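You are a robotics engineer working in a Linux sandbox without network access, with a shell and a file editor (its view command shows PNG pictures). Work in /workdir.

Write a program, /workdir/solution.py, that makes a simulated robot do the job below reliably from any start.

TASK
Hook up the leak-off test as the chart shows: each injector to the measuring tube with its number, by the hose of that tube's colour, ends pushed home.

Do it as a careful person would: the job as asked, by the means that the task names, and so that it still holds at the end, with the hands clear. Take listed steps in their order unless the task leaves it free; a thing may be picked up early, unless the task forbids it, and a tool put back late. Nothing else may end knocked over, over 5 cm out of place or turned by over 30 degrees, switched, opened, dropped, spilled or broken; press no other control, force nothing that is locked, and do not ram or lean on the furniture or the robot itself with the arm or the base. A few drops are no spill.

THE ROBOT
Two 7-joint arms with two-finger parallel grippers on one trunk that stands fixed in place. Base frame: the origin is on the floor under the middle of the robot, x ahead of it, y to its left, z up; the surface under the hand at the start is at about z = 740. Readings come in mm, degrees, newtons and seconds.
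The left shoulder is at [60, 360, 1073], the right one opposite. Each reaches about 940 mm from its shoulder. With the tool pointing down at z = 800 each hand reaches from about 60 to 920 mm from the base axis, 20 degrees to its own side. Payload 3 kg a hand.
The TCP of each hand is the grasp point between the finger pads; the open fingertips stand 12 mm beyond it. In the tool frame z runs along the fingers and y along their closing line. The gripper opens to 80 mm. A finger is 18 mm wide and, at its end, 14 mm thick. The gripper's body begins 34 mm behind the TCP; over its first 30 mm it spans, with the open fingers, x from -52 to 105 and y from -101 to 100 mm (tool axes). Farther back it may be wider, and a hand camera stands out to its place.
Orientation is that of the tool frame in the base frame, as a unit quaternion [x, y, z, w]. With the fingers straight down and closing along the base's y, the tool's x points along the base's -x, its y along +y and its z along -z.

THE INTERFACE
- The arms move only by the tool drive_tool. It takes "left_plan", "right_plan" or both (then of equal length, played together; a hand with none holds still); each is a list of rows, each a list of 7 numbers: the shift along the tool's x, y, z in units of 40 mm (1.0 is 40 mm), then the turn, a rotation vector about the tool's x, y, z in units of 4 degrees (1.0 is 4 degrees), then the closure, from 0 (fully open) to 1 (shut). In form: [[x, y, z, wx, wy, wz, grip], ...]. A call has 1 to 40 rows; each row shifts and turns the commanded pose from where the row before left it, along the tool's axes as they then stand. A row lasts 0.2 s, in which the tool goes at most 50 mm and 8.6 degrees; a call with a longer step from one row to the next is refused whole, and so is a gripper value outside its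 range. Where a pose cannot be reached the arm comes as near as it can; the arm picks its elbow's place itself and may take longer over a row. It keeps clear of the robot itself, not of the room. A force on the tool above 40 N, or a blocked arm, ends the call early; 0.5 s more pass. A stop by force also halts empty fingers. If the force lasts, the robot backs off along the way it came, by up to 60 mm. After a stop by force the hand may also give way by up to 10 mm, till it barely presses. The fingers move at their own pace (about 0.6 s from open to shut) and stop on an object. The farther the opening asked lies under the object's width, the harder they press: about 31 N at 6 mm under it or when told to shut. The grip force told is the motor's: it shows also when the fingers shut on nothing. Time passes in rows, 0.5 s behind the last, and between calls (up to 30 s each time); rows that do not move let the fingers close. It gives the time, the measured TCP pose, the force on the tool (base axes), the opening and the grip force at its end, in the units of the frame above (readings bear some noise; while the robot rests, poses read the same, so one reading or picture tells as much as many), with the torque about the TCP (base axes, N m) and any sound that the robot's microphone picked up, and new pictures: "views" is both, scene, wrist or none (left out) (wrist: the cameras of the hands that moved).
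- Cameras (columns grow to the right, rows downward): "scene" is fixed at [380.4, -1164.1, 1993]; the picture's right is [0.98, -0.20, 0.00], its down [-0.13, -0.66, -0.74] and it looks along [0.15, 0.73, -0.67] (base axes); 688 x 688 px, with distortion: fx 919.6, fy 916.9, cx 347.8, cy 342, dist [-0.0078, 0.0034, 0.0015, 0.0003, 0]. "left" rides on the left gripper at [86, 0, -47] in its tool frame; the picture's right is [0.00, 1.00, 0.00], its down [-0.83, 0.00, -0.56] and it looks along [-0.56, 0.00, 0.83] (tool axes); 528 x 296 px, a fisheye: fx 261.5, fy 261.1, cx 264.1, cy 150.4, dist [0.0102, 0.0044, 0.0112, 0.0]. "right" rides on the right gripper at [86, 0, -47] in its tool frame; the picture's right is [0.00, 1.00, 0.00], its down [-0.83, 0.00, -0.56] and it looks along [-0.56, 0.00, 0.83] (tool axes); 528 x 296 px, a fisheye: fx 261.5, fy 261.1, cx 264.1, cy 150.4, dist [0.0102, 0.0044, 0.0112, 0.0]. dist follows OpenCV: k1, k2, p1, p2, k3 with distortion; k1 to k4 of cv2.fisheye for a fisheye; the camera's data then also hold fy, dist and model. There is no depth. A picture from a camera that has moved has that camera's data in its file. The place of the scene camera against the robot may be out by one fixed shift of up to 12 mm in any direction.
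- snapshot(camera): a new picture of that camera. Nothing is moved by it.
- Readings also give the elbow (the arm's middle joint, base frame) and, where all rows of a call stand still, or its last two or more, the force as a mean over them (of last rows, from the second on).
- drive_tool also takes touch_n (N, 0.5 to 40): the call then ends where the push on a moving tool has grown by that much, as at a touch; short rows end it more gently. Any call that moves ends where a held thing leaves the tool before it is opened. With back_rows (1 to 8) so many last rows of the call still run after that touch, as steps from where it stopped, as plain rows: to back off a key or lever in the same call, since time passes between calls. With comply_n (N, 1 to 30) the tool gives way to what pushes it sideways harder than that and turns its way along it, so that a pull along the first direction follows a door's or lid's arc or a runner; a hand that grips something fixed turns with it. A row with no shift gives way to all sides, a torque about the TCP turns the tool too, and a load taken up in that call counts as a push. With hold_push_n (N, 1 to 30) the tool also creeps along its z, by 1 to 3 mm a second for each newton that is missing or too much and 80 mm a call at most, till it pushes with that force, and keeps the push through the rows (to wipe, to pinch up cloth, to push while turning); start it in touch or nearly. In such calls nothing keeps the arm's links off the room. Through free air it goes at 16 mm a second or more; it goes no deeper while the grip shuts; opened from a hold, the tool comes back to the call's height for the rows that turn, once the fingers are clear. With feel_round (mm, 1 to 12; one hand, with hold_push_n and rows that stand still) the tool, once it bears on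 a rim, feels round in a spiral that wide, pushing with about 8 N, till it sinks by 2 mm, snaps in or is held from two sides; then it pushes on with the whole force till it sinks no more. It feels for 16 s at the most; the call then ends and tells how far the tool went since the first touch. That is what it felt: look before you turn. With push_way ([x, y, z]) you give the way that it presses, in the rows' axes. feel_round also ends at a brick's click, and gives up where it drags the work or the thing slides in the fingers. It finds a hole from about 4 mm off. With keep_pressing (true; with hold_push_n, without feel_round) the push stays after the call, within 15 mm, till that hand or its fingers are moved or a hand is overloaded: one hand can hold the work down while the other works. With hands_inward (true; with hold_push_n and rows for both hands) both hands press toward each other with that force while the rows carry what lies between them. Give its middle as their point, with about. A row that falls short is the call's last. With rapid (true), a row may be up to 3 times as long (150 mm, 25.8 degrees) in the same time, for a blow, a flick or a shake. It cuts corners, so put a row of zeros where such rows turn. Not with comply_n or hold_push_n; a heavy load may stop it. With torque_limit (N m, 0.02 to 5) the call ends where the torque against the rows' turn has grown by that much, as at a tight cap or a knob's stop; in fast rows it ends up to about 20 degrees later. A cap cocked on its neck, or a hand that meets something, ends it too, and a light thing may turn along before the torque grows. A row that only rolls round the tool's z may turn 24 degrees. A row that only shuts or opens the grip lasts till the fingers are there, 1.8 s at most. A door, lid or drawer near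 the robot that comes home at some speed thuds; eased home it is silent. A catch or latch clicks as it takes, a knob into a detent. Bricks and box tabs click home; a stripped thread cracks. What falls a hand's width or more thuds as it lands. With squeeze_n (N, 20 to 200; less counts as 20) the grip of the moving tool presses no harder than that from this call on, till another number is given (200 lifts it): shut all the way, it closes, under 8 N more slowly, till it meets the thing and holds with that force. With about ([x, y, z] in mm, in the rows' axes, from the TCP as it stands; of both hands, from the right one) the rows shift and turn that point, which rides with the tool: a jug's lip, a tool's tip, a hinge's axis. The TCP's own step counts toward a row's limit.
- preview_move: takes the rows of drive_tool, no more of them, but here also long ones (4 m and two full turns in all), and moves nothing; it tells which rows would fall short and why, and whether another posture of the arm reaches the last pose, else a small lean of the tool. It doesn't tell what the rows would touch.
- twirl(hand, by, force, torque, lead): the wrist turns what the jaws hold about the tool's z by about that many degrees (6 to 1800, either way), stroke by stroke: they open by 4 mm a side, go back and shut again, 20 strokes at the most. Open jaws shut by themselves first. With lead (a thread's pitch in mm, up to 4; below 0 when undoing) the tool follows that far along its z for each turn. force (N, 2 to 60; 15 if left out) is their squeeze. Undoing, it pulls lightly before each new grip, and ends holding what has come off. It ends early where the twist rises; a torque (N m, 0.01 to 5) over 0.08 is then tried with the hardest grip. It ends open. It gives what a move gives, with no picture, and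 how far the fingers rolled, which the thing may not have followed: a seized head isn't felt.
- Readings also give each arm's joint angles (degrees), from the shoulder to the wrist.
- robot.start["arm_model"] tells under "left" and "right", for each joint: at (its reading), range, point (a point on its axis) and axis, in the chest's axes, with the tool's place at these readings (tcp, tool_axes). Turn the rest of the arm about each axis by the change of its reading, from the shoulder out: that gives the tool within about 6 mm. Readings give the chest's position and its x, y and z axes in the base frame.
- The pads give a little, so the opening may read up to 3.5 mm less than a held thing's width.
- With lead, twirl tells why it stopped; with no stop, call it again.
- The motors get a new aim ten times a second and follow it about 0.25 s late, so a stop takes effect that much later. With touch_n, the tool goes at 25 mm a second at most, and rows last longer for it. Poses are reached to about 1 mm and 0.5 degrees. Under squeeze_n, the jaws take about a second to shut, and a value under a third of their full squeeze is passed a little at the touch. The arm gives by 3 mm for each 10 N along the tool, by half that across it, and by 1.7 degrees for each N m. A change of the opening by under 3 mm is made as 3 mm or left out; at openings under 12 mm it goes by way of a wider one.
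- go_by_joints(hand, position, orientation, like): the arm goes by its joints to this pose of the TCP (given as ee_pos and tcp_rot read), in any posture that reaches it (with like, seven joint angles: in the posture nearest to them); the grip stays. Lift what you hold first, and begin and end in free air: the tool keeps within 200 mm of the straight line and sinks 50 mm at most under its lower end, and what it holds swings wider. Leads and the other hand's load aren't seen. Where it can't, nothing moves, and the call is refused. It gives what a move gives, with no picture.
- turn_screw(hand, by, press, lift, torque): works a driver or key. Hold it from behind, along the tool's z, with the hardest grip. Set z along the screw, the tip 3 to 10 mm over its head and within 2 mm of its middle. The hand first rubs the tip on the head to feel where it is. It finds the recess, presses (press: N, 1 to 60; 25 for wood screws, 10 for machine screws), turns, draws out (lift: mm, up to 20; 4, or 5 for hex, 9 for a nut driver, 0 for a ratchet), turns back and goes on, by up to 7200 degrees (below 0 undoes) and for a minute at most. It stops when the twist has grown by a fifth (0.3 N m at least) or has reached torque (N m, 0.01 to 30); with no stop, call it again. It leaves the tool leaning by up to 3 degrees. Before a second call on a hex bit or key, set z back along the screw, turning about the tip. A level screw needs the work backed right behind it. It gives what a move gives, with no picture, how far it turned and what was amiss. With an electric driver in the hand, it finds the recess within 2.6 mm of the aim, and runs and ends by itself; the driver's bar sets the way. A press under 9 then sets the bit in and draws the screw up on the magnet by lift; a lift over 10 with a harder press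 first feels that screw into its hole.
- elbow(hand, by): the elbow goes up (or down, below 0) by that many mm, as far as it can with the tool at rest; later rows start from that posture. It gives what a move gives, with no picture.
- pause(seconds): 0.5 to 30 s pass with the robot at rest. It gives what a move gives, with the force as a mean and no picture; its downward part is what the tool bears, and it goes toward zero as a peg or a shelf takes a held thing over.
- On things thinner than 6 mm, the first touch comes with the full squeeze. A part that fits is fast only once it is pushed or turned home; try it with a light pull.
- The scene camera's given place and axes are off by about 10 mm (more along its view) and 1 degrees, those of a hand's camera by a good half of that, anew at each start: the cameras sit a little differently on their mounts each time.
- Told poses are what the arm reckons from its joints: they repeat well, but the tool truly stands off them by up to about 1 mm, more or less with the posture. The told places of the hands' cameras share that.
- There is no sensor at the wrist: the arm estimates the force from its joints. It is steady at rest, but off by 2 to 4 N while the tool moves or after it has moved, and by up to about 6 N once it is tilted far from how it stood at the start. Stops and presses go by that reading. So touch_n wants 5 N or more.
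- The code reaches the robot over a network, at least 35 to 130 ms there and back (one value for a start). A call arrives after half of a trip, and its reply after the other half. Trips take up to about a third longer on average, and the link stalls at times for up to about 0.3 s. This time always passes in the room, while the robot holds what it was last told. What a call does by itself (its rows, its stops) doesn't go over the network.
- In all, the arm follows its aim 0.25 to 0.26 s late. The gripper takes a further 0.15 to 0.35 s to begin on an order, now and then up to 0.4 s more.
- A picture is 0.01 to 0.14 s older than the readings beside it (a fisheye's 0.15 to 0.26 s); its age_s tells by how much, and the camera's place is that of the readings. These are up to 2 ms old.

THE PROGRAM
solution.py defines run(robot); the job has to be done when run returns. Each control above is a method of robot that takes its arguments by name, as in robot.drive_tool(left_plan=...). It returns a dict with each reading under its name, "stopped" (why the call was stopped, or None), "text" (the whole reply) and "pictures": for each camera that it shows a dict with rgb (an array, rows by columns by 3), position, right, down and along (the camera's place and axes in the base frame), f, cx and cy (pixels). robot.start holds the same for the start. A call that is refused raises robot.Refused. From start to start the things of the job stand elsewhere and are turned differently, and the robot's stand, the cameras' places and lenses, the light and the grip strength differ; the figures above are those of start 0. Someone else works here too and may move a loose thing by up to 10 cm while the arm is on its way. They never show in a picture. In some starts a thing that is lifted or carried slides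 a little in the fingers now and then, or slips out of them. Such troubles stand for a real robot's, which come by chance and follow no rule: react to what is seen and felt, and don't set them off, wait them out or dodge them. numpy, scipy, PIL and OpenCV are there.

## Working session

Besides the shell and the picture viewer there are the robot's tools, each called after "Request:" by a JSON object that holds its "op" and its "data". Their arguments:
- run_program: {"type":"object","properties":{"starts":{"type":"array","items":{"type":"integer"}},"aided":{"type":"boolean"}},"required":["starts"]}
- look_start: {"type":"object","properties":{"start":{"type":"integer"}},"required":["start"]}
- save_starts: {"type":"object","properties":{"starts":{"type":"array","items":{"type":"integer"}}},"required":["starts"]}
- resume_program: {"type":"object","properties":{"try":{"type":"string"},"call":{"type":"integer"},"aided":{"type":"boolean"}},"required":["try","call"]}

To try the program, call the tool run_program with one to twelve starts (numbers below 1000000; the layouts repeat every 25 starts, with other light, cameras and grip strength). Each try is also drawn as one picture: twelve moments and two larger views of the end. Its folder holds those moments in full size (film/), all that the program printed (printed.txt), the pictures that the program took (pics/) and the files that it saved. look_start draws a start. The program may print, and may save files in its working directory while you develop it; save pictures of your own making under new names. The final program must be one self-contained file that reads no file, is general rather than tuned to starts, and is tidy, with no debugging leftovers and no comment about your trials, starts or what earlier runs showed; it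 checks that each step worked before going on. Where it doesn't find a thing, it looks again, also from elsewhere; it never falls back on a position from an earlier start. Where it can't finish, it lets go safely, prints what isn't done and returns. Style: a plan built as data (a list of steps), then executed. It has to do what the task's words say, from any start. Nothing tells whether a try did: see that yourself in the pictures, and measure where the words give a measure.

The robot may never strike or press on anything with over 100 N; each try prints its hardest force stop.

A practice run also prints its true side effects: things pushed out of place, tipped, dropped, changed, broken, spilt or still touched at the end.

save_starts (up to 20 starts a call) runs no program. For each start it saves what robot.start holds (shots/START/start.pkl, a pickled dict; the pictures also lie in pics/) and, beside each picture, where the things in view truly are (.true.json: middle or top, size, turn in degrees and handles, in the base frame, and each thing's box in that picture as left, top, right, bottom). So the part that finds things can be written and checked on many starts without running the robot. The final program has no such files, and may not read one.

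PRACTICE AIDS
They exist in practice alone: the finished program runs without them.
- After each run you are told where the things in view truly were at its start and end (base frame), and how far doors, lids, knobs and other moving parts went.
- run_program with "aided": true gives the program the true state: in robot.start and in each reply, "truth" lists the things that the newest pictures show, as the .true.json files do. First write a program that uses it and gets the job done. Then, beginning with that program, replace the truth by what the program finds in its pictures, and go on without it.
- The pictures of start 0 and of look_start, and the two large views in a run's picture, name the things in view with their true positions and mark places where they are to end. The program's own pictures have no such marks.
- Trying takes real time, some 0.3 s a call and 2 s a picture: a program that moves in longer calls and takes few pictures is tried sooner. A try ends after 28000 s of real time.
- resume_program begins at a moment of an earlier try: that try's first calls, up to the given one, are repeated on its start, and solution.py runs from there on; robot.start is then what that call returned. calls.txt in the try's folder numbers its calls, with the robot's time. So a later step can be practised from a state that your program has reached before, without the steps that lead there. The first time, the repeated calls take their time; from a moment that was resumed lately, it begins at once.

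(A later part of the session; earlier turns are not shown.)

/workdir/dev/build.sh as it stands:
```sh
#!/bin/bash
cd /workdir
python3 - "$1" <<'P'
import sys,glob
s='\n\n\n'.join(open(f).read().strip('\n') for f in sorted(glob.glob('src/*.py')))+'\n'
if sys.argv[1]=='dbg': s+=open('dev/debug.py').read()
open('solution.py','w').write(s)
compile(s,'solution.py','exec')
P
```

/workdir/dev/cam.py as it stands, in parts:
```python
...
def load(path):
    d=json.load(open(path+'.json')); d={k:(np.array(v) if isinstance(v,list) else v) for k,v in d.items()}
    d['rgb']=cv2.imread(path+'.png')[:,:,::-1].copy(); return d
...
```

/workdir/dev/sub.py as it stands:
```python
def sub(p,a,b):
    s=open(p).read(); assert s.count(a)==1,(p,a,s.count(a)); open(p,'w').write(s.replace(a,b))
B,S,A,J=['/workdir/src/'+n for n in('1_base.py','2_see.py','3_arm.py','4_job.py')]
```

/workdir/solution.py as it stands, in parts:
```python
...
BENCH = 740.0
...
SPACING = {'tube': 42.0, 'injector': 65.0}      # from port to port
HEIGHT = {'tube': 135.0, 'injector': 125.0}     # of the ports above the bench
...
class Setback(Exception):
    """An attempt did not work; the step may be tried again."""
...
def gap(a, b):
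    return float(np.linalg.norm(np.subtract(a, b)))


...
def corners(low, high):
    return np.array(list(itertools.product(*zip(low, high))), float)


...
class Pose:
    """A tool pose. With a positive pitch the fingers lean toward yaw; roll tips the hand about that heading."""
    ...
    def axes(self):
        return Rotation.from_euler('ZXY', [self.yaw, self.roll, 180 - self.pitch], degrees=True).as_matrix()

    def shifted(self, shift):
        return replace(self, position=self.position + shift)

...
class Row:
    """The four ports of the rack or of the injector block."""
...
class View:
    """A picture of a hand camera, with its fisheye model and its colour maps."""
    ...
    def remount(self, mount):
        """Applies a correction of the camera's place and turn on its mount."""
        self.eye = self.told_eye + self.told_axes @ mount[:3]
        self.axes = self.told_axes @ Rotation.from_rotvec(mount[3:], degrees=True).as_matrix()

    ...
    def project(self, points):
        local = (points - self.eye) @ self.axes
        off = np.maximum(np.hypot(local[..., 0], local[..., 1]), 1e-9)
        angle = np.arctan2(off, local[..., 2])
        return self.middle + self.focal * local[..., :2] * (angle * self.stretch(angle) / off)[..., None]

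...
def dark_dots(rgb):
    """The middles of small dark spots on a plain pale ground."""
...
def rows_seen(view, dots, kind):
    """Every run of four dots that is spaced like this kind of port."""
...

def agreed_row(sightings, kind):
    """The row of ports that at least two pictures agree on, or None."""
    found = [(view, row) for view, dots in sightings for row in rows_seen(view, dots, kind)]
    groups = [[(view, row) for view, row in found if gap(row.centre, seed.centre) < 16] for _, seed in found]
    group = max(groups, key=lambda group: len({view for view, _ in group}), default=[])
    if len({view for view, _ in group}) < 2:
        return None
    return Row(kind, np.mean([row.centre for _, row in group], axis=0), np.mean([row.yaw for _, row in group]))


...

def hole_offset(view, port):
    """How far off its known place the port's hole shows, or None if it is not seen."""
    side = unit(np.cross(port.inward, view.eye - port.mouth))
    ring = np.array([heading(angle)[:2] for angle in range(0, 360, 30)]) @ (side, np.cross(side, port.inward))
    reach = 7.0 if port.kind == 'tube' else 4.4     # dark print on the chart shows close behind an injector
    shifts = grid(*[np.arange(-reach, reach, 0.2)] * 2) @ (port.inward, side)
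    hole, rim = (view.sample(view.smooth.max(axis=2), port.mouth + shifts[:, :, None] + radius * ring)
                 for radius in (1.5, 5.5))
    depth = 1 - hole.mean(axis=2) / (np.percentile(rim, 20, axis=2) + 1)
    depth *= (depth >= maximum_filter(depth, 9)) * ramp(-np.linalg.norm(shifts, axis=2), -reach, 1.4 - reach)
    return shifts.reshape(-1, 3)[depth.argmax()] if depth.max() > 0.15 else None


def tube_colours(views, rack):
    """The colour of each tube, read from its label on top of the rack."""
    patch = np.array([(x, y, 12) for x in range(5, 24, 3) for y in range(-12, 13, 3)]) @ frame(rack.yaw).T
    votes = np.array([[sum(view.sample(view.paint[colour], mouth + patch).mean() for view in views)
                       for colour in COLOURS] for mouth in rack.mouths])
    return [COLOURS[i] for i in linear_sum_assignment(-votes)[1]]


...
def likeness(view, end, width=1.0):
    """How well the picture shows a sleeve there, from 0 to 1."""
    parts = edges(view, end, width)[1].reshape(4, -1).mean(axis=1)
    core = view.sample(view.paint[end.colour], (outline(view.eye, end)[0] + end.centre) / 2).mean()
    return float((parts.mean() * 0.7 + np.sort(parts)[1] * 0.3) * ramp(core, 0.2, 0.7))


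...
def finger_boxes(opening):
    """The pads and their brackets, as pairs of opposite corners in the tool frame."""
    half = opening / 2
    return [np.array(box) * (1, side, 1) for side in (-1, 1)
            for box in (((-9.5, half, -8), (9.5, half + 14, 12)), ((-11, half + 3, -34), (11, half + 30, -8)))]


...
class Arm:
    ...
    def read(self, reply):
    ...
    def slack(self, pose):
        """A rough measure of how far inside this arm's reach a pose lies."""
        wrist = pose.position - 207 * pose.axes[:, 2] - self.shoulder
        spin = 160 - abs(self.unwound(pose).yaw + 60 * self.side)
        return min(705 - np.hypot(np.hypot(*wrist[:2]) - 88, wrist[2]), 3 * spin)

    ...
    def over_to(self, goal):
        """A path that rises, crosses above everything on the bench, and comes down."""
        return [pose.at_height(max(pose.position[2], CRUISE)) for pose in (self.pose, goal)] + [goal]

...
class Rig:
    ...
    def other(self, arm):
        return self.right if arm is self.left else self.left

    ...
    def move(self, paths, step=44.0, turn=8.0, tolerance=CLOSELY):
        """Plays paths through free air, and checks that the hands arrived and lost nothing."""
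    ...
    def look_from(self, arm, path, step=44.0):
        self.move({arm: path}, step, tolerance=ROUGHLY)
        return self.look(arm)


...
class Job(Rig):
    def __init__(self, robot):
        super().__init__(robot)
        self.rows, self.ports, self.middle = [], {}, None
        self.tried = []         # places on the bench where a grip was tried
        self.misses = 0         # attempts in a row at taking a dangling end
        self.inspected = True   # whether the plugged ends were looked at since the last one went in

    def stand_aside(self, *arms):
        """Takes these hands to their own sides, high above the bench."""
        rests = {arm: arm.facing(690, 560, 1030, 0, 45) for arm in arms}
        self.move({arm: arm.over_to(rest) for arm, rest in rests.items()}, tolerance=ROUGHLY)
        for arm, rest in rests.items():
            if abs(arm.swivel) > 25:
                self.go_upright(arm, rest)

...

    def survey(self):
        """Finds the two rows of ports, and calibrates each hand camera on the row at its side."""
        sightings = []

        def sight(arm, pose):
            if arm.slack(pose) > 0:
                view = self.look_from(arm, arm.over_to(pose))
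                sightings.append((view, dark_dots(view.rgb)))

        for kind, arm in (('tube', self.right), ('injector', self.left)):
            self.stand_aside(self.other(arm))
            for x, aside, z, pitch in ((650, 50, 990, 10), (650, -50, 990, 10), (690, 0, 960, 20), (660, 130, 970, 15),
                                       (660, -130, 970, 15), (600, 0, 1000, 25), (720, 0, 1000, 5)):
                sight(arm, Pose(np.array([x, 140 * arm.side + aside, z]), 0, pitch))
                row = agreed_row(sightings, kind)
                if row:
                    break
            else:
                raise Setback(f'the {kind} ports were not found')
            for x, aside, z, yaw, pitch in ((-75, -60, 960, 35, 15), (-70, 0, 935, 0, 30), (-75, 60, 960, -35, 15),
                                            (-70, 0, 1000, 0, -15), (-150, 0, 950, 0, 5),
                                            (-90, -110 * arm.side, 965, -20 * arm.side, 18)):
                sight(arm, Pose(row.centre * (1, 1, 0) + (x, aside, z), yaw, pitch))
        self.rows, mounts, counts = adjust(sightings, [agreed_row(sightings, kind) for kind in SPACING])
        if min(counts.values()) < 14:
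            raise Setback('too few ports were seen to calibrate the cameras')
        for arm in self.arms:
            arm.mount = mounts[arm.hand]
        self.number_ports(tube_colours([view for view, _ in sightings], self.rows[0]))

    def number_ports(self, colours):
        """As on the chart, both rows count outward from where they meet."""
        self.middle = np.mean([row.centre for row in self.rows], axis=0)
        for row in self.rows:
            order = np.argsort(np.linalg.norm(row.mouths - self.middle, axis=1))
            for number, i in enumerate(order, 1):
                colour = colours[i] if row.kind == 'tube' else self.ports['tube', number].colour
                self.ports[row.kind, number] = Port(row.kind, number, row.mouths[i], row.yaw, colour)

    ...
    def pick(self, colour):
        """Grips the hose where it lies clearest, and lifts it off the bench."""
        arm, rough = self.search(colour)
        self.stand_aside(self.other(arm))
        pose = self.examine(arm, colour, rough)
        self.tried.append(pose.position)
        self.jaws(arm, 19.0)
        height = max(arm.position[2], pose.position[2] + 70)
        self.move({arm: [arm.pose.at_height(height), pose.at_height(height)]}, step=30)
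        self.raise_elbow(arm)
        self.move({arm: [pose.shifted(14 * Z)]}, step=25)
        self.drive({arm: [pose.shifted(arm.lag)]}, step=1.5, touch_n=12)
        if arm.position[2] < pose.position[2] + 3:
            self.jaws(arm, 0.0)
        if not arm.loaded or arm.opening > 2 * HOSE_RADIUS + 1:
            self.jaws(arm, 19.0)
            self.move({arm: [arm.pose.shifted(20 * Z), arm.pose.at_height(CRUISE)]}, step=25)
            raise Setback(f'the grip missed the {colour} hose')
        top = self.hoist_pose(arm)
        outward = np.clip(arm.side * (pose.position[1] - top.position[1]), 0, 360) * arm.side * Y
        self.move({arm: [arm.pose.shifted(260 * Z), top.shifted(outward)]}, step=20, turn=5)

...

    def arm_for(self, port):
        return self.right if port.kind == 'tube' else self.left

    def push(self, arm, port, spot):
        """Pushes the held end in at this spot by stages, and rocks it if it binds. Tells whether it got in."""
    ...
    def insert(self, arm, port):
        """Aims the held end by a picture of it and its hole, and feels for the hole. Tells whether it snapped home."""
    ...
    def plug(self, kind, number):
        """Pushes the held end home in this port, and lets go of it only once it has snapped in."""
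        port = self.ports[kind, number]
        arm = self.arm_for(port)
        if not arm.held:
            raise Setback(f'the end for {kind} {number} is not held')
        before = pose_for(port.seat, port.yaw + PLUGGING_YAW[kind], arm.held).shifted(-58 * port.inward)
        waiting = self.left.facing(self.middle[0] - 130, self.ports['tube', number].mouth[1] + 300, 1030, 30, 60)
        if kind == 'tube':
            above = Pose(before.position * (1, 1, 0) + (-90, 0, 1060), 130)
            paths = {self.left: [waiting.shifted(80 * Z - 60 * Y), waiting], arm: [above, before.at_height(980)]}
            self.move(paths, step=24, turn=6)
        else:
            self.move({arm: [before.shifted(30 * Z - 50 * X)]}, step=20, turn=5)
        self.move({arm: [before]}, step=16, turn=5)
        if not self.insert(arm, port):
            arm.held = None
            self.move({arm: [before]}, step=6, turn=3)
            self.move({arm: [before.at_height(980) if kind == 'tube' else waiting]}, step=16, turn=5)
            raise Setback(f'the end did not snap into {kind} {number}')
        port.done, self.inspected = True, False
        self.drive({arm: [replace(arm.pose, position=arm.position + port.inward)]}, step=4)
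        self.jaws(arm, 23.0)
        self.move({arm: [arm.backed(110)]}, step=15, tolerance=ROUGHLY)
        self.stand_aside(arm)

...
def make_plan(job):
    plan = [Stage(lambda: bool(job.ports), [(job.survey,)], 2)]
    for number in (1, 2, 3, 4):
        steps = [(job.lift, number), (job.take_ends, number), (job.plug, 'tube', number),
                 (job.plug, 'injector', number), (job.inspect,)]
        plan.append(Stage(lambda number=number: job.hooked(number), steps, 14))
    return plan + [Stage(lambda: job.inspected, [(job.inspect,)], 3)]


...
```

```bash
cd /workdir && python3 - <<'P'
exec(open('dev/sub.py').read())
s=open(S).read()
a=s.index('def agreed_row('); b=s.index('def hole_offset(')
s=s[:a]+'''def likely_rows(sightings, kind):
    """Up to three different rows that at least two pictures agree on, the most often seen first."""
    found = [(view, row) for view, dots in sightings for row in rows_seen(view, dots, kind)]
    groups = [list({view: row for view, row in found if gap(row.centre, seed.centre) < 16}.values())
              for _, seed in found]
    rows = []
    for group in sorted(groups, key=len, reverse=True):
        centre = np.mean([row.centre for row in group], axis=0)
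        if len(group) > 1 and all(gap(centre, row.centre) > 16 for row in rows):
            rows.append(Row(kind, centre, np.mean([row.yaw for row in group])))
    return rows[:3]


@dataclass
class Fit:
    """The rows and camera mounts that explain the dots, and how many dots back each port and each camera."""
    rows: list
    mounts: dict
    per_port: list
    per_camera: list


def adjust(sightings, rows):
    """Fits the rows and both camera mounts to all the dots."""
    def unpack(x):
        fitted = [Row(row.kind, x[12 + 4 * i:15 + 4 * i], x[15 + 4 * i]) for i, row in enumerate(rows)]
        mounts = {'left': x[:6], 'right': x[6:12]}
        for view, _ in sightings:
            view.remount(mounts[view.hand])
        return fitted, mounts, np.vstack([row.mouths for row in fitted])

    def match(mouths, gate):
        for view, dots in sightings:
            if len(dots):
                distances = np.linalg.norm(view.project(mouths)[:, None] - dots, axis=2)
                seen = distances.min(axis=1) < gate
                yield view, seen, dots[distances.argmin(axis=1)[seen]]

    def misfit(x, matches):
        fitted, _, mouths = unpack(x)
        errors = [(view.project(mouths[seen]) - dots).ravel() for view, seen, dots in matches]
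        heights = [row.centre[2] - BENCH - HEIGHT[row.kind] for row in fitted]
        return np.concatenate(errors + [x[:12] * np.tile([0.06] * 3 + [0.6] * 3, 2), heights])

    x = np.concatenate([np.zeros(12)] + [[*row.centre, row.yaw] for row in rows])
    for gate, scale in ((20, 4.0), (8, 1.0), (2.5, 0.5)):
        x = least_squares(misfit, x, args=(list(match(unpack(x)[2], gate)),), loss='cauchy', f_scale=scale).x
    fitted, mounts, mouths = unpack(x)
    matches = list(match(mouths, 1.5))
    return Fit(fitted, mounts, list(sum(seen.astype(int) for _, seen, _ in matches)),
               [sum(seen.sum() for view, seen, _ in matches if view.hand == hand) for hand in mounts])


'''+s[b:]
open(S,'w').write(s)

s=open(J).read()
a=s.index('    def survey(self):'); b=s.index('    def number_ports(')
s=s[:a]+'''    def arm_for(self, kind):
        return self.right if kind == 'tube' else self.left

    def sight_row(self, kind, nudge):
        """Looks about for a row of ports, and then at it from all sides."""
        arm = self.arm_for(kind)

        def sight(position, yaw, pitch):
            pose = Pose(position + nudge * Y, yaw, pitch)
            if arm.slack(pose) > 0:
                view = self.look_from(arm, arm.over_to(pose))
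                self.sightings.append((view, dark_dots(view.rgb)))

        self.stand_aside(self.other(arm))
        for x, aside, z, pitch in ((650, 50, 990, 10), (650, -50, 990, 10), (690, 0, 960, 20), (660, 130, 970, 15),
                                   (660, -130, 970, 15), (600, 0, 1000, 25), (720, 0, 1000, 5)):
            sight((x, 140 * arm.side + aside, z), 0, pitch)
            rows = likely_rows(self.sightings, kind)
            if rows:
                break
        else:
            raise Setback(f'the {kind} ports were not found')
        middle = np.mean([row.centre for row in rows if gap(row.centre, rows[0].centre) < 90], axis=0) * (1, 1, 0)
        for x, aside, z, yaw, pitch in ((-75, -60, 960, 35, 15), (-70, 0, 935, 0, 30), (-75, 60, 960, -35, 15),
                                        (-70, 0, 1000, 0, -15), (-150, 0, 950, 0, 5),
                                        (-90, -110 * arm.side, 965, -20 * arm.side, 18)):
            sight(middle + (x, aside, z), yaw, pitch)

    def survey(self):
        """Finds the two rows of ports, and calibrates the hand cameras on them.

        Print on the chart may line up with a row in some pictures; only true ports show from all sides.
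        """
        nudge = next(self.nudges)
        for kind in SPACING:
            self.sight_row(kind, nudge)
        guesses = itertools.product(*[likely_rows(self.sightings, kind) for kind in SPACING])
        fit = max((adjust(self.sightings, rows) for rows in guesses), key=lambda fit: sorted(fit.per_port))
        if min(fit.per_port) < len(self.sightings) / 4 or min(fit.per_camera) < 14:
            raise Setback('the ports were not seen clearly enough')
        self.rows = fit.rows
        views = [view for view, _ in self.sightings]
        for arm in self.arms:
            arm.mount = fit.mounts[arm.hand]
        for view in views:
            view.remount(fit.mounts[view.hand])
        self.number_ports(tube_colours(views, self.rows[0]))

'''+s[b:]
open(J,'w').write(s)
sub(J,'''    def arm_for(self, port):
        return self.right if port.kind == 'tube' else self.left

''','')
sub(J,'''        port = self.ports[kind, number]
        arm = self.arm_for(port)
''','''        port, arm = self.ports[kind, number], self.arm_for(kind)
''')
sub(J,'''        arm = self.arm_for(port)
''','''        arm = self.arm_for(port.kind)
''')
sub(J,'''        self.tried = []  ''','''        self.sightings = []     # pictures of the kit, each with the dark dots in it
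        self.nudges = itertools.cycle((0, 40, -40))     # each survey looks from other places
        self.tried = []  ''')
sub(J,"self.move({arm: [pose.shifted(14 * Z)]}, step=25)","self.move({arm: [pose.shifted(14 * Z)]}, step=14)")
sub(J,"[(job.survey,)], 2)]","[(job.survey,)], 3)]")
P
dev/build.sh; cat > dev/t47.py <<'P'
import sys,glob,pickle,numpy as np,itertools,time
sys.path.insert(0,'/workdir')
import solution as S
R=pickle.load(open('/tmp/surveys.pkl','rb'))
for d,L in R.items():
    sg=[(S.View(p,h,np.zeros(6)),dots) for p,h,dots in L]
    t=time.time()
    print(d[5:],len(sg))
    for rows in itertools.product(*[S.likely_rows(sg,k) for k in S.SPACING]):
        f=S.adjust(sg,rows)
        print('    ',[r.centre[:2].round().tolist() for r in rows],'->',[r.centre[:2].round().tolist() for r in f.rows],np.array(f.per_port),np.array(f.per_camera),round(time.time()-t,1))
P
python3 dev/t47.py
```

```text
028_start112 16
     [[747.0, -130.0], [753.0, 141.0]] -> [[744.0, -130.0], [750.0, 145.0]] [11 12 14 15 15 12 11  6] [49 47] 0.3
028_start114 16
     [[732.0, -29.0], [756.0, 249.0]] -> [[744.0, -30.0], [750.0, 245.0]] [12 13 14 15 13 11 11  8] [52 45] 0.3
     [[752.0, -35.0], [756.0, 249.0]] -> [[744.0, -30.0], [750.0, 245.0]] [12 13 14 15 13 11 11  8] [52 45] 0.5
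028_start115 16
     [[747.0, -126.0], [734.0, 147.0]] -> [[744.0, -130.0], [750.0, 145.0]] [13 13 14 15 13 13 11  9] [53 48] 0.3
     [[727.0, -116.0], [734.0, 147.0]] -> [[744.0, -130.0], [750.0, 145.0]] [13 13 14 15 13 13 11  9] [53 48] 0.5
     [[749.0, -85.0], [734.0, 147.0]] -> [[744.0, -88.0], [750.0, 145.0]] [13 14 15  1 13 13 11  9] [48 41] 0.7
028_start117 15
     [[737.0, -130.0], [752.0, 142.0]] -> [[744.0, -129.0], [750.0, 145.0]] [ 9 11 11 13 14 12 11  7] [41 47] 0.3
     [[742.0, -87.0], [752.0, 142.0]] -> [[744.0, -87.0], [750.0, 145.0]] [11 11 13  0 14 12 11  7] [39 40] 0.5
     [[743.0, -46.0], [752.0, 142.0]] -> [[744.0, -45.0], [751.0, 145.0]] [11 13  0  1 14 12 11  7] [35 34] 0.8
028_start118 16
     [[750.0, -123.0], [742.0, 148.0]] -> [[744.0, -130.0], [749.0, 145.0]] [11 13 15 15 13 12 11  8] [53 45] 0.2
     [[733.0, -118.0], [742.0, 148.0]] -> [[744.0, -130.0], [749.0, 145.0]] [11 13 15 15 13 12 11  8] [53 45] 0.4
028_start119 16
     [[784.0, -32.0], [794.0, 245.0]] -> [[794.0, -29.0], [800.0, 245.0]] [11 13 12 14 13 12 10  7] [54 38] 0.3
     [[780.0, 1.0], [794.0, 245.0]] -> [[794.0, 13.0], [800.0, 246.0]] [13 12 14  0 13 12 10  7] [49 32] 0.6
028_start120 16
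     [[730.0, -123.0], [743.0, 144.0]] -> [[744.0, -130.0], [750.0, 145.0]] [13 14 15 15 12 11 11  7] [54 44] 0.3
028_start123 15
     [[741.0, -183.0], [739.0, 96.0]] -> [[743.0, -179.0], [750.0, 96.0]] [10 12 13 14 12 13 12  9] [43 52] 0.3
     [[723.0, -161.0], [739.0, 96.0]] -> [[743.0, -179.0], [750.0, 96.0]] [ 4  4  5  6  8 11  7  7] [43  9] 0.6
028_start124 15
     [[738.0, -128.0], [747.0, 145.0]] -> [[744.0, -130.0], [750.0, 145.0]] [12 13 14 15 12 12 11  8] [48 49] 0.2
028_start126 16
     [[754.0, -234.0], [739.0, 45.0]] -> [[744.0, -230.0], [750.0, 44.0]] [10 11 12 13 11 10  9  7] [38 45] 0.3
029_start200 15
     [[734.0, -131.0], [747.0, 146.0]] -> [[743.0, -130.0], [750.0, 145.0]] [12 13 13 14 13 11 10  7] [44 49] 0.3
     [[734.0, -131.0], [736.0, 126.0]] -> [[743.0, -130.0], [750.0, 145.0]] [12 13 13 14 13 11 10  7] [44 49] 0.5
029_start202 15
     [[743.0, -132.0], [753.0, 149.0]] -> [[743.0, -131.0], [750.0, 144.0]] [11 13 13 15 13 11 11  9] [47 49] 0.2
029_start203 14
     [[795.0, -234.0], [800.0, -26.0]] -> [[794.0, -230.0], [800.0, -20.0]] [11 10 10 10  1 12 10  8] [26 46] 0.3
     [[795.0, -234.0], [792.0, 39.0]] -> [[794.0, -230.0], [800.0, 45.0]] [11 10 11 11 12 10  8  4] [31 46] 0.5
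029_start204 16
     [[739.0, -133.0], [752.0, 156.0]] -> [[744.0, -129.0], [750.0, 146.0]] [11 13 14 15 12 12 11  7] [51 44] 0.3
     [[734.0, -92.0], [752.0, 156.0]] -> [[744.0, -87.0], [750.0, 146.0]] [13 14 15  1 11 12 11  7] [47 37] 0.6
029_start205 16
     [[791.0, -134.0], [794.0, 143.0]] -> [[794.0, -130.0], [800.0, 145.0]] [11 13 13 14 13 13 11  7] [52 43] 0.3
029_start206 14
     [[779.0, -228.0], [794.0, 40.0]] -> [[793.0, -230.0], [800.0, 45.0]] [10 11 11 13 12 11 11  8] [35 52] 0.2
     [[776.0, -185.0], [794.0, 40.0]] -> [[793.0, -188.0], [800.0, 45.0]] [11 11 13  1 12 11 11  8] [33 45] 0.4
029_start207 15
     [[742.0, -125.0], [755.0, 145.0]] -> [[743.0, -129.0], [750.0, 145.0]] [11 13 13 14 14 12 10  8] [46 49] 0.2
029_start208 15
     [[738.0, -133.0], [742.0, 134.0]] -> [[744.0, -130.0], [750.0, 145.0]] [11 11 13 14 14 13 10  6] [43 49] 0.2
     [[738.0, -133.0], [744.0, 71.0]] -> [[744.0, -130.0], [750.0, 80.0]] [11 11 13 14  1 14 13 10] [39 48] 0.4
030_start309 15
     [[746.0, -39.0], [756.0, 245.0]] -> [[744.0, -30.0], [750.0, 245.0]] [11 12 12 15 14 12 10  7] [45 48] 0.2
030_start310 15
     [[748.0, -134.0], [749.0, 146.0]] -> [[743.0, -130.0], [750.0, 145.0]] [12 13 14 15 14 12 11  8] [48 51] 0.2
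     [[741.0, -111.0], [749.0, 146.0]] -> [[743.0, -129.0], [750.0, 145.0]] [5 5 6 7 7 8 8 6] [48  4] 0.5
030_start311 14
     [[802.0, -236.0], [791.0, 39.0]] -> [[794.0, -230.0], [800.0, 45.0]] [ 9 10 11 12 12 11 11  8] [32 52] 0.2
     [[802.0, -236.0], [810.0, 49.0]] -> [[794.0, -230.0], [800.0, 45.0]] [ 9 10 11 12 12 11 11  8] [32 52] 0.4
030_start313 15
     [[781.0, -180.0], [813.0, 87.0]] -> [[793.0, -179.0], [800.0, 95.0]] [11 12 13 14 13 12 11  8] [45 49] 0.3
     [[781.0, -180.0], [789.0, 82.0]] -> [[793.0, -179.0], [800.0, 95.0]] [11 12 13 14 13 12 11  8] [45 49] 0.6
030_start316 15
     [[746.0, -182.0], [747.0, 96.0]] -> [[744.0, -181.0], [750.0, 94.0]] [11 12 12 14 14 12 12  9] [44 52] 0.2
030_start321 16
     [[747.0, -131.0], [735.0, 144.0]] -> [[744.0, -130.0], [750.0, 145.0]] [12 13 14 15 14 12 11  7] [52 46] 0.3
     [[733.0, -120.0], [735.0, 144.0]] -> [[744.0, -130.0], [750.0, 145.0]] [12 13 14 15 14 12 11  7] [52 46] 0.5
030_start322 15
     [[778.0, -22.0], [784.0, 240.0]] -> [[794.0, -30.0], [801.0, 245.0]] [12 12 13 14 11  9  9  7] [49 38] 0.3
     [[811.0, -22.0], [784.0, 240.0]] -> [[794.0, -30.0], [801.0, 245.0]] [12 12 13 14 11  9  9  7] [49 38] 0.5
```

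```bash
cd /workdir && cat > dev/t48.py <<'P'
import sys,glob,pickle,numpy as np,itertools,time
sys.path.insert(0,'/workdir')
import solution as S
from multiprocessing import Pool
R=pickle.load(open('/tmp/surveys.pkl','rb'))
K=float(sys.argv[1]); N=int(sys.argv[2])
def best(sg):
    g=list(itertools.product(*[S.likely_rows(sg,k) for k in S.SPACING]))
    return max((S.adjust(sg,rows) for rows in g),key=lambda f:sorted(f.per_port),default=None)
def one(d):
    L=R[d]; rng=np.random.default_rng(int(d[-3:]))
    sg=[(S.View(p,h,np.zeros(6)),dots) for p,h,dots in L]
    f0=best(sg)
    for v,_ in sg:
        v.remount(f0.mounts[v.hand]); v.true=(v.eye,v.axes)
    out=[]
    for i in range(N):
        e={h:K*rng.normal(size=6)*SIG for h in('left','right')}
        for v,_ in sg:
            v.told_eye,v.told_axes=v.true; v.remount(e[v.hand]); v.told_eye,v.told_axes=v.eye,v.axes; v.remount(np.zeros(6))
        f=best(sg)
        if f is None: out.append('none'); continue
        ok=not(min(f.per_port)<len(sg)/4 or min(f.per_camera)<14)
        err=max(S.gap(a.centre,b.centre) for a,b in zip(f.rows,f0.rows))
        for v,_ in sg: v.remount(f.mounts[v.hand])
        cam=max(S.gap(v.eye+100*v.axes[:,2],v.true[0]+100*v.true[1][:,2]) for v,_ in sg)
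        out.append('ok' if ok and err<1.5 and cam<1.5 else f'WRONG {err:.1f} {cam:.1f} {np.array(f.per_port)} {np.array(f.per_camera)}' if ok else f'rej {err:.1f} {cam:.1f} {np.array(f.per_port)} {np.array(f.per_camera)}')
    return d,f0.mounts,out
SIG=np.array([4,4,6,.6,.6,.6])
res=Pool(2).map(one,list(R))
M=np.array([m[h] for _,m,_ in res for h in m]); print('rms',np.sqrt((M**2).mean(0)).round(2),'max',abs(M).max(0).round(2))
allo=[o for _,_,out in res for o in out]; print(sum(o=='ok' for o in allo),'/',len(allo))
for d,_,out in res:
    for o in out:
        if o!='ok': print(d[5:],o)
P
OMP_NUM_THREADS=1 python3 dev/t48.py 1 16
```

```text
rms [4.02 3.9  6.64 0.41 0.39 0.36] max [10.52  9.58 12.87  1.02  0.86  0.9 ]
392 / 400
028_start115 rej 1.7 22.2 [9 7 9 9 6 8 8 9] [53 12]
028_start118 rej 0.9 14.1 [8 9 8 8 6 5 8 4] [11 45]
028_start126 rej 1.2 9.5 [9 8 8 8 6 4 6 5] [ 9 45]
029_start203 WRONG 1.4 1.5 [ 8 10 11 11 12 11  9  5] [34 43]
029_start203 WRONG 1.4 1.5 [ 9 10 11 11 12 11  9  5] [35 43]
029_start203 WRONG 1.3 1.5 [ 8 10 11 11 12 11  9  5] [34 43]
030_start311 rej 0.5 6.9 [ 8  9 10 11  8  5  5  3] [ 7 52]
030_start322 rej 0.3 12.3 [7 7 7 7 6 6 5 3] [10 38]
```

```bash
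cd /workdir && sed -i 's/err<1.5 and cam<1.5/err<2 and cam<2/' dev/t48.py && export OMP_NUM_THREADS=1 && python3 dev/t48.py 1.3 12 | head -30; python3 - <<'P'
exec(open('dev/sub.py').read())
sub(S,"((20, 4.0), (8, 1.0), (2.5, 0.5))","((32, 8.0), (24, 6.0), (16, 3.0), (8, 1.0), (2.5, 0.5))")
P
dev/build.sh; python3 dev/t48.py 1.3 12 | head -30
```

```text
rms [4.02 3.9  6.64 0.41 0.39 0.36] max [10.52  9.58 12.87  1.02  0.86  0.9 ]
280 / 300
028_start114 WRONG 20.0 19.8 [6 4 6 7 8 8 8 7] [37 17]
028_start114 WRONG 0.8 13.9 [9 8 8 8 7 7 8 5] [15 45]
028_start118 WRONG 0.6 11.6 [9 9 8 8 8 6 8 4] [15 45]
028_start118 rej 42.1 33.6 [ 9 11 11  3  7  8  9  8] [50 16]
028_start119 rej 0.7 8.4 [7 7 7 7 5 6 5 3] [ 9 38]
028_start119 rej 1.4 37.1 [ 5  8  7 11  8  8  8  7] [54  8]
028_start126 rej 1.4 10.1 [9 8 8 8 6 4 6 4] [ 8 45]
029_start200 WRONG 0.9 10.0 [10  8  8  9  9  9  7  4] [15 49]
029_start203 rej 65.3 25.5 [7 7 7 7 3 7 5 4] [ 3 44]
029_start206 rej 0.3 13.2 [8 9 8 8 6 7 6 6] [ 6 52]
030_start309 rej 1.2 10.9 [8 8 8 8 7 7 8 3] [ 9 48]
030_start310 rej 17.4 20.8 [ 8 10  8  8  3  5  5  2] [17 32]
030_start310 rej 0.5 12.3 [9 9 8 9 9 7 8 5] [13 51]
030_start310 WRONG 0.5 2.1 [ 8  9  9  9 14 12 10  6] [26 51]
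030_start311 rej 0.4 2.0 [8 8 8 8 8 7 8 6] [ 9 52]
030_start311 none
030_start311 rej 0.5 38.7 [10  9  8  8  7  6  7  4] [ 7 52]
030_start316 rej 0.8 10.4 [9 9 8 8 9 5 7 6] [ 9 52]
030_start316 rej 0.9 7.9 [ 9  8  8  8 10  5  9  6] [11 52]
030_start321 rej 12.2 15.3 [10  9  9  9  3  2  5  2] [15 34]
rms [4.02 3.9  6.64 0.41 0.39 0.36] max [10.52  9.58 12.87  1.02  0.86  0.9 ]
297 / 300
028_start114 WRONG 0.7 10.7 [ 8  9  8 10  8  7  7  4] [16 45]
028_start118 rej 42.1 33.6 [ 9 11 11  3  7  8  9  8] [50 16]
030_start311 none
```

```bash
cd /workdir && export OMP_NUM_THREADS=1 && python3 - <<'P'
exec(open('dev/sub.py').read())
sub(S,"((32, 8.0), (24, 6.0), (16, 3.0), (8, 1.0), (2.5, 0.5))","((36, 14.0), (32, 10.0), (24, 6.0), (16, 3.0), (8, 1.0), (2.5, 0.5))")
sub(S,"[sum(seen.sum() for view, seen, _ in matches if view.hand == hand) for hand in mounts])","[np.mean([seen.sum() for view, seen, _ in matches if view.hand == hand] or 0) for hand in mounts])")
sub(S,'''    """The rows and camera mounts that explain the dots, and how many dots back each port and each camera."""
    rows: list
    mounts: dict
    per_port: list
    per_camera: list
''','''    """The rows of ports and the camera mounts that explain the dots."""
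    rows: list
    mounts: dict
    per_port: list      # how many pictures show each port
    per_camera: list    # how many ports a picture of each camera shows, on average
''')
sub(J,"min(fit.per_camera) < 14","min(fit.per_camera) < 3")
P
sed -i 's/per_camera)<14/per_camera)<3/; s/{np.array(f.per_camera)}/{np.round(f.per_camera,1)}/g' dev/t48.py; dev/build.sh; python3 dev/t48.py 1.3 16 | head -30; python3 dev/t47.py | grep -o '\] \[[0-9. ]*\] [0-9.]*$' | tr -d '[]' | awk '{m=$1<$2?$1:$2; printf "%.1f ",m}'
```

```text
rms [4.02 3.9  6.64 0.41 0.39 0.36] max [10.52  9.58 12.87  1.02  0.86  0.9 ]
395 / 400
028_start115 rej 0.9 74.7 [ 6  6  7  7  6  9 10 10] [6.6 1. ]
028_start115 rej 1.0 12.5 [ 8 10  8  8  8  8  8  4] [1.8 6. ]
028_start118 rej 42.1 33.6 [ 9 11 11  3  7  8  9  8] [6.2 2. ]
030_start311 none
030_start321 rej 0.7 10.9 [ 9  8  8  8 10  8  9  2] [2.  5.8]
5.9 5.6 5.6 6.0 6.0 5.1 5.9 5.0 4.2 5.6 5.6 4.8 4.0 5.5 6.1 1.4 6.1 4.8 6.1 6.1 6.1 4.3 5.2 5.5 4.6 5.4 5.8 5.5 6.1 6.1 5.6 6.0 6.4 1.4 5.3 5.3 6.1 6.1 6.3 5.8 5.8 5.4 5.4 
```

```bash
cd /workdir && export OMP_NUM_THREADS=1 && python3 - <<'P'
exec(open('dev/sub.py').read())
sub(S,'''def hole_offset(''','''def best_fit(sightings):
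    """Print on the chart may line up with a row in some pictures, but only true ports show from all sides."""
    guesses = itertools.product(*[likely_rows(sightings, kind) for kind in SPACING])
    fits = [adjust(sightings, rows) for rows in guesses]
    fits += [adjust(sightings, fit.rows) for fit in fits]
    return max(fits, key=lambda fit: sorted(fit.per_port))


def hole_offset(''')
sub(J,'''        """Finds the two rows of ports, and calibrates the hand cameras on them.

        Print on the chart may line up with a row in some pictures; only true ports show from all sides.
        """
''','''        """Finds the two rows of ports, and calibrates the hand cameras on them."""
''')
sub(J,'''        guesses = itertools.product(*[likely_rows(self.sightings, kind) for kind in SPACING])
        fit = max((adjust(self.sightings, rows) for rows in guesses), key=lambda fit: sorted(fit.per_port))
''','''        fit = best_fit(self.sightings)
''')
sub(S,"key=lambda fit: sorted(fit.per_port))","key=lambda fit: np.prod(fit.per_port))")
s=open('dev/t48.py').read()
s=s.replace("return max((S.adjust(sg,rows) for rows in g),key=lambda f:sorted(f.per_port),default=None)","return S.best_fit(sg) if g else None")
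open('dev/t48.py','w').write(s)
P
dev/build.sh; timeout 570 python3 dev/t48.py 1.3 16 | head -30
```

```text
rms [4.02 3.9  6.64 0.41 0.39 0.36] max [10.52  9.58 12.87  1.02  0.86  0.9 ]
398 / 400
028_start118 rej 42.1 33.6 [ 9 11 11  3  7  8  9  8] [6.2 2. ]
030_start311 none
```

```bash
cd /workdir && cat dev/fake.py | head -80; awk 'length>120' solution.py
```

```text
# kinematic fake robot: min-norm IK, no physics; perception is replaced
import sys,pickle,json,glob; sys.path.insert(0,'/workdir/dev')
from kin import Chain
exec('\n\n'.join(open(f).read() for f in sorted(glob.glob('/workdir/src/*.py'))))
class Fake:
    class Refused(Exception): pass
    def __init__(s,n):
        s.start=pickle.load(open(f'/workdir/shots/{n}/start.pkl','rb')); s.t=0; s.log=[]; s.elb=0; s.where=''; s.bad=[]
        s.ch={h:Chain(s.start,h) for h in('left','right')}; s.q={h:c.at.copy() for h,c in s.ch.items()}
        s.cmd={h:s.ch[h].fk(s.q[h])[:2] for h in s.q}; s.op={h:80.0 for h in s.q}; s.margin=np.full(7,99.); s.maxsw=0
    def J(s,h):
        x,Q,A,P=s.ch[h].fk(s.q[h]); return x,Q,np.vstack([np.cross(A,x-P).T/300,A.T])
    def go(s,h,p,R):
        c=s.ch[h]
        for k in range(25):
            x,Q,J=s.J(h); e=np.concatenate([(p-x)/300,Rotation.from_matrix(R@Q.T).as_rotvec()])
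            if np.linalg.norm(e)<3e-4: break
            d=J.T@np.linalg.solve(J@J.T+1e-4*np.eye(6),e); d*=min(1,0.06/abs(d).max())
            s.q[h]=np.clip(s.q[h]+d,c.lim[:,0],c.lim[:,1])
        m=np.degrees(np.minimum(s.q[h]-c.lim[:,0],c.lim[:,1]-s.q[h])); s.margin=np.minimum(s.margin,m); s.maxsw=max(s.maxsw,abs(np.degrees(s.q[h][2])))
        if np.linalg.norm(e)>5e-3 or m.min()<0.5:
            if not s.bad or s.bad[-1][:2]!=(s.where,h[0]): s.bad.append((s.where,h[0],p.astype(int).tolist(),np.degrees(s.q[h]).astype(int).tolist(),int(np.linalg.norm(e)*300)))
            s.cmd[h]=c.fk(s.q[h])[:2] if np.linalg.norm(e)>5e-3 else s.cmd[h]
    def reply(s):
        r=dict(text='heard: snap' if s.where.startswith('push') else '',stopped=None,time_s=s.t)
        for h in s.q:
            p,R=s.ch[h].fk(s.q[h])[:2]
            r.update({h+'_ee_pos':p,h+'_tcp_rot':Rotation.from_matrix(R).as_quat(),h+'_force':np.zeros(3),h+'_opening':s.op[h],h+'_joint angles':np.degrees(s.q[h])})
        return r
    def drive_tool(s,left_plan=None,right_plan=None,**k):
        for h,plan in(('left',left_plan),('right',right_plan)):
            for row in plan or []:
                assert s.where=='preview' or np.linalg.norm(row[:3])*40<=50 and np.linalg.norm(row[3:6])*4<=8.6,(s.where,row)
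                p,R=s.cmd[h]; s.cmd[h]=p+R@np.array(row[:3])*40,R@Rotation.from_rotvec(np.array(row[3:6])*4,degrees=True).as_matrix()
                s.go(h,*s.cmd[h]); o=80*(1-row[6])
                if o>0: s.op[h]=o
                elif s.op[h]>15: s.op[h]=3.5 if s.cmd[h][0][2]<800 else 12.8
            if plan and len(plan)>3 and len(sys.argv)>2 and h[0] in sys.argv[2]:
                p,R=s.cmd[h]; y,r,t=Rotation.from_matrix(R).as_euler('ZXY',degrees=True); print(s.where[:11],h[0],*np.array([*p,y,wrap(180-t),r]).round().astype(int),'|',*np.degrees(s.q[h]).round().astype(int))
        s.t+=0.2*len(left_plan or right_plan)+0.6; return s.reply()
    def elbow(s,hand,by):
        s.elb+=1; s.t+=2; last=None
        for k in range(300):
            x,Q,J=s.J(hand); n=np.linalg.svd(J)[2][-1]; c=s.ch[hand]
            z=[c.fk(s.q[hand]+w*0.02*n)[3][3,2] for w in(-1,0,1)]
            if np.argmax(z)==1: break
            q=s.q[hand]+(np.argmax(z)-1)*0.02*n
            if (q<c.lim[:,0]).any() or (q>c.lim[:,1]).any(): break
            s.q[hand]=q; s.go(hand,*s.cmd[hand])
        if len(sys.argv)>2 and hand[0] in sys.argv[2]: print('  elbow',*np.degrees(s.q[hand]).round().astype(int))
        return s.reply()
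    def preview_move(s,**k):
        import copy as C
        f=C.copy(s); f.q=dict(s.q); f.cmd=dict(s.cmd); f.op=dict(s.op); f.bad=[]; f.where='preview'; f.drive_tool(**k)
        return dict(text='no' if f.bad else 'every row is in reach')
    def go_by_joints(s,hand,position,orientation,like):
        s.byj=getattr(s,'byj',0)+1; s.t+=3; s.cmd[hand]=np.array(position),Rotation.from_quat(orientation).as_matrix(); s.q[hand]=s.ch[hand].ik(*s.cmd[hand],np.radians(like))[0]; return s.reply()
    def pause(s,seconds): s.t+=seconds; return s.reply()
def trial(n,seed):
    rng=np.random.default_rng(seed); F=Fake(n); G=globals()
    T=json.load(open(glob.glob(f'/workdir/shots/{n}/pics/*scene*.true.json')[0])); T=T.get('things',T) if isinstance(T,dict) else T
    hoses={t['name'].split()[0]:np.array(t['corners'],float) for t in T if t['name'].endswith(' hose')}
    m=np.vstack(list(hoses.values())).mean(0); x=744. if m[0]<610 else 794.; y=float(np.clip(m[1],-100,100))-131
    rows=[Row('tube',np.array([x,y,875.])),Row('injector',np.array([x+6,y+275,865.]))]
    class V: rgb=None
    def look(self,arm): F.t+=0.2; job[0]=self; v=V(); v.arm=arm; return v
    job=[None]; Rig.look=look; Job.at_rest=lambda s,a,c,v:v
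    G['dark_dots']=lambda rgb:[]; G['agreed_row']=lambda s,kind:(rows[kind!='tube'] if len(s)>(1 if kind=='tube' else 9) else None)
    G['adjust']=lambda s,r:(rows,dict(left=np.zeros(6),right=np.zeros(6)),dict(a=99)); G['tube_colours']=lambda v,r:COLOURS[::-1][:2]+('blue','red')
    def pieces(views,colour,middle,reach,pitch=1):
        H=hoses[colour]; out=[]
        for a,b in zip(H[:-1],H[1:]):
            c=(a+b)/2
            for c in [a*w+b*(1-w) for w in (0.2,0.5,0.8)]:
              if (abs(c-middle)[:2]<reach).all() and c[2]>735 and abs(middle[2]-742.5)<1: out.append(Piece(c*(1,1,0)+742.5*Z,bearing(b-a)%180,0.9,0.05*rng.random()))
        return out
    G['find_pieces']=pieces
    def ends(views,colour,middle,reach,step):
        a=views[-1].arm; o=job[0].other(a)
        c=middle if step<5 else o.position*(1,1,0)+(rng.normal()*20,a.side*rng.uniform(-20,85),rng.uniform(940,975) if o.held else rng.uniform(950,1220))
```

```bash
cd /workdir && export OMP_NUM_THREADS=1 && cat > dev/t49.py <<'P'
import sys,glob,pickle,numpy as np,json
sys.path.insert(0,'/workdir')
import solution as S
from PIL import Image
R=pickle.load(open('/tmp/surveys.pkl','rb'))
class Rb: start=pickle.load(open('/workdir/shots/0/start.pkl','rb'))
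for d,L in R.items():
    sg=[(S.View(p,h,np.zeros(6)),dots) for p,h,dots in L]
    f=S.best_fit(sg); vs=[v for v,_ in sg]
    for v in vs: v.remount(f.mounts[v.hand])
    job=S.Job(Rb); job.rows=f.rows; cols=S.tube_colours(vs,f.rows[0]); job.number_ports(cols)
    # inspection pictures: tool pitched 10 or 15 at cruise height, yaw 0
    ins=[]
    for fn in sorted(glob.glob(d+'/pics/*t.json'),key=lambda f:int(f.split('/')[-1].split('_')[0])):
        p=json.load(open(fn)); n=int(fn.split('/')[-1].split('_')[0]); h=fn.split('_')[-1][:-5]
        if n<60 or abs(p['right'][1]-1)>0.01: continue
        A=np.stack([p['right'],p['down'],p['along']],1); C=np.array([[0,1,0],[-.829,0,-.559],[-.559,0,.829]]).T
        T=A@C.T; pos=np.array(p['position'])-T@(86,0,-47)
        pitch=np.degrees(np.arcsin(T[0,2]))
        if abs(pos[2]-1000)<15 and 7<pitch<18:
            p['rgb']=np.array(Image.open(fn[:-5]+'.png').convert('RGB'))
            ins.append((n,round(pitch),S.View(p,h,f.mounts[h],[pos+S.corners(*b)@T.T for b in S.finger_boxes(80)])))
    last=[v for n,_,v in ins if n>ins[-1][0]-20]
    print(d[5:],''.join(c[0] for c in cols),len(ins),np.round([max(S.likeness(v,p.seat,2.5) for v in last) for p in job.ports.values()],2))
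P
python3 dev/t49.py
```

```text
028_start112 gybr 8 [0.99 1.   0.93 0.8  1.   1.   1.   0.97]
028_start114 gybr 8 [1.   0.77 0.96 0.83 0.86 1.   1.   0.97]
028_start115 gybr 8 [0.63 0.99 0.89 0.73 1.   1.   0.98 0.99]
028_start117 gybr 8 [0.99 0.99 0.92 0.79 1.   0.98 1.   1.  ]
028_start118 gybr 8 [0.99 0.94 0.91 0.67 1.   0.99 1.   0.97]
028_start119 gybr 8 [1.   1.   0.91 0.77 1.   1.   0.98 0.99]
028_start120 gybr 8 [1.   0.91 0.93 0.7  1.   0.99 0.99 1.  ]
028_start123 gybr 8 [1.   0.97 0.93 0.84 1.   1.   1.   0.95]
028_start124 gybr 8 [1.   0.98 1.   0.83 0.93 1.   0.96 0.99]
028_start126 gybr 8 [1.   0.99 0.95 0.6  0.83 1.   0.99 0.99]
029_start200 gybr 8 [0.76 0.99 0.93 0.75 0.84 1.   0.99 1.  ]
029_start202 gybr 8 [0.87 0.97 0.91 0.81 0.66 1.   1.   0.96]
029_start203 gybr 4 [1.   0.   1.   0.69 0.   0.   0.   0.  ]
029_start204 gybr 8 [1.   1.   0.87 0.68 1.   1.   0.99 1.  ]
029_start205 gybr 8 [1.   0.99 0.93 0.76 1.   0.94 1.   0.99]
029_start206 gybr 8 [1.   1.   0.96 0.78 1.   1.   0.96 0.99]
029_start207 gybr 8 [1.   1.   0.97 0.8  1.   0.96 1.   0.98]
029_start208 gybr 8 [1.   1.   0.94 0.77 1.   0.83 0.98 1.  ]
030_start309 gybr 8 [0.99 0.87 0.93 0.79 1.   1.   1.   1.  ]
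030_start310 gybr 8 [0.87 0.99 1.   0.74 1.   1.   0.92 1.  ]
030_start311 gybr 8 [0.99 0.9  0.91 0.78 1.   1.   0.99 0.99]
030_start313 gybr 8 [1.   1.   0.92 0.79 1.   0.95 1.   0.99]
030_start316 gybr 8 [0.99 0.99 0.94 0.77 1.   1.   1.   0.92]
030_start321 gybr 8 [0.79 0.93 0.94 0.76 1.   1.   1.   0.99]
030_start322 gybr 8 [0.97 0.87 0.83 0.79 1.   0.96 1.   0.98]
```

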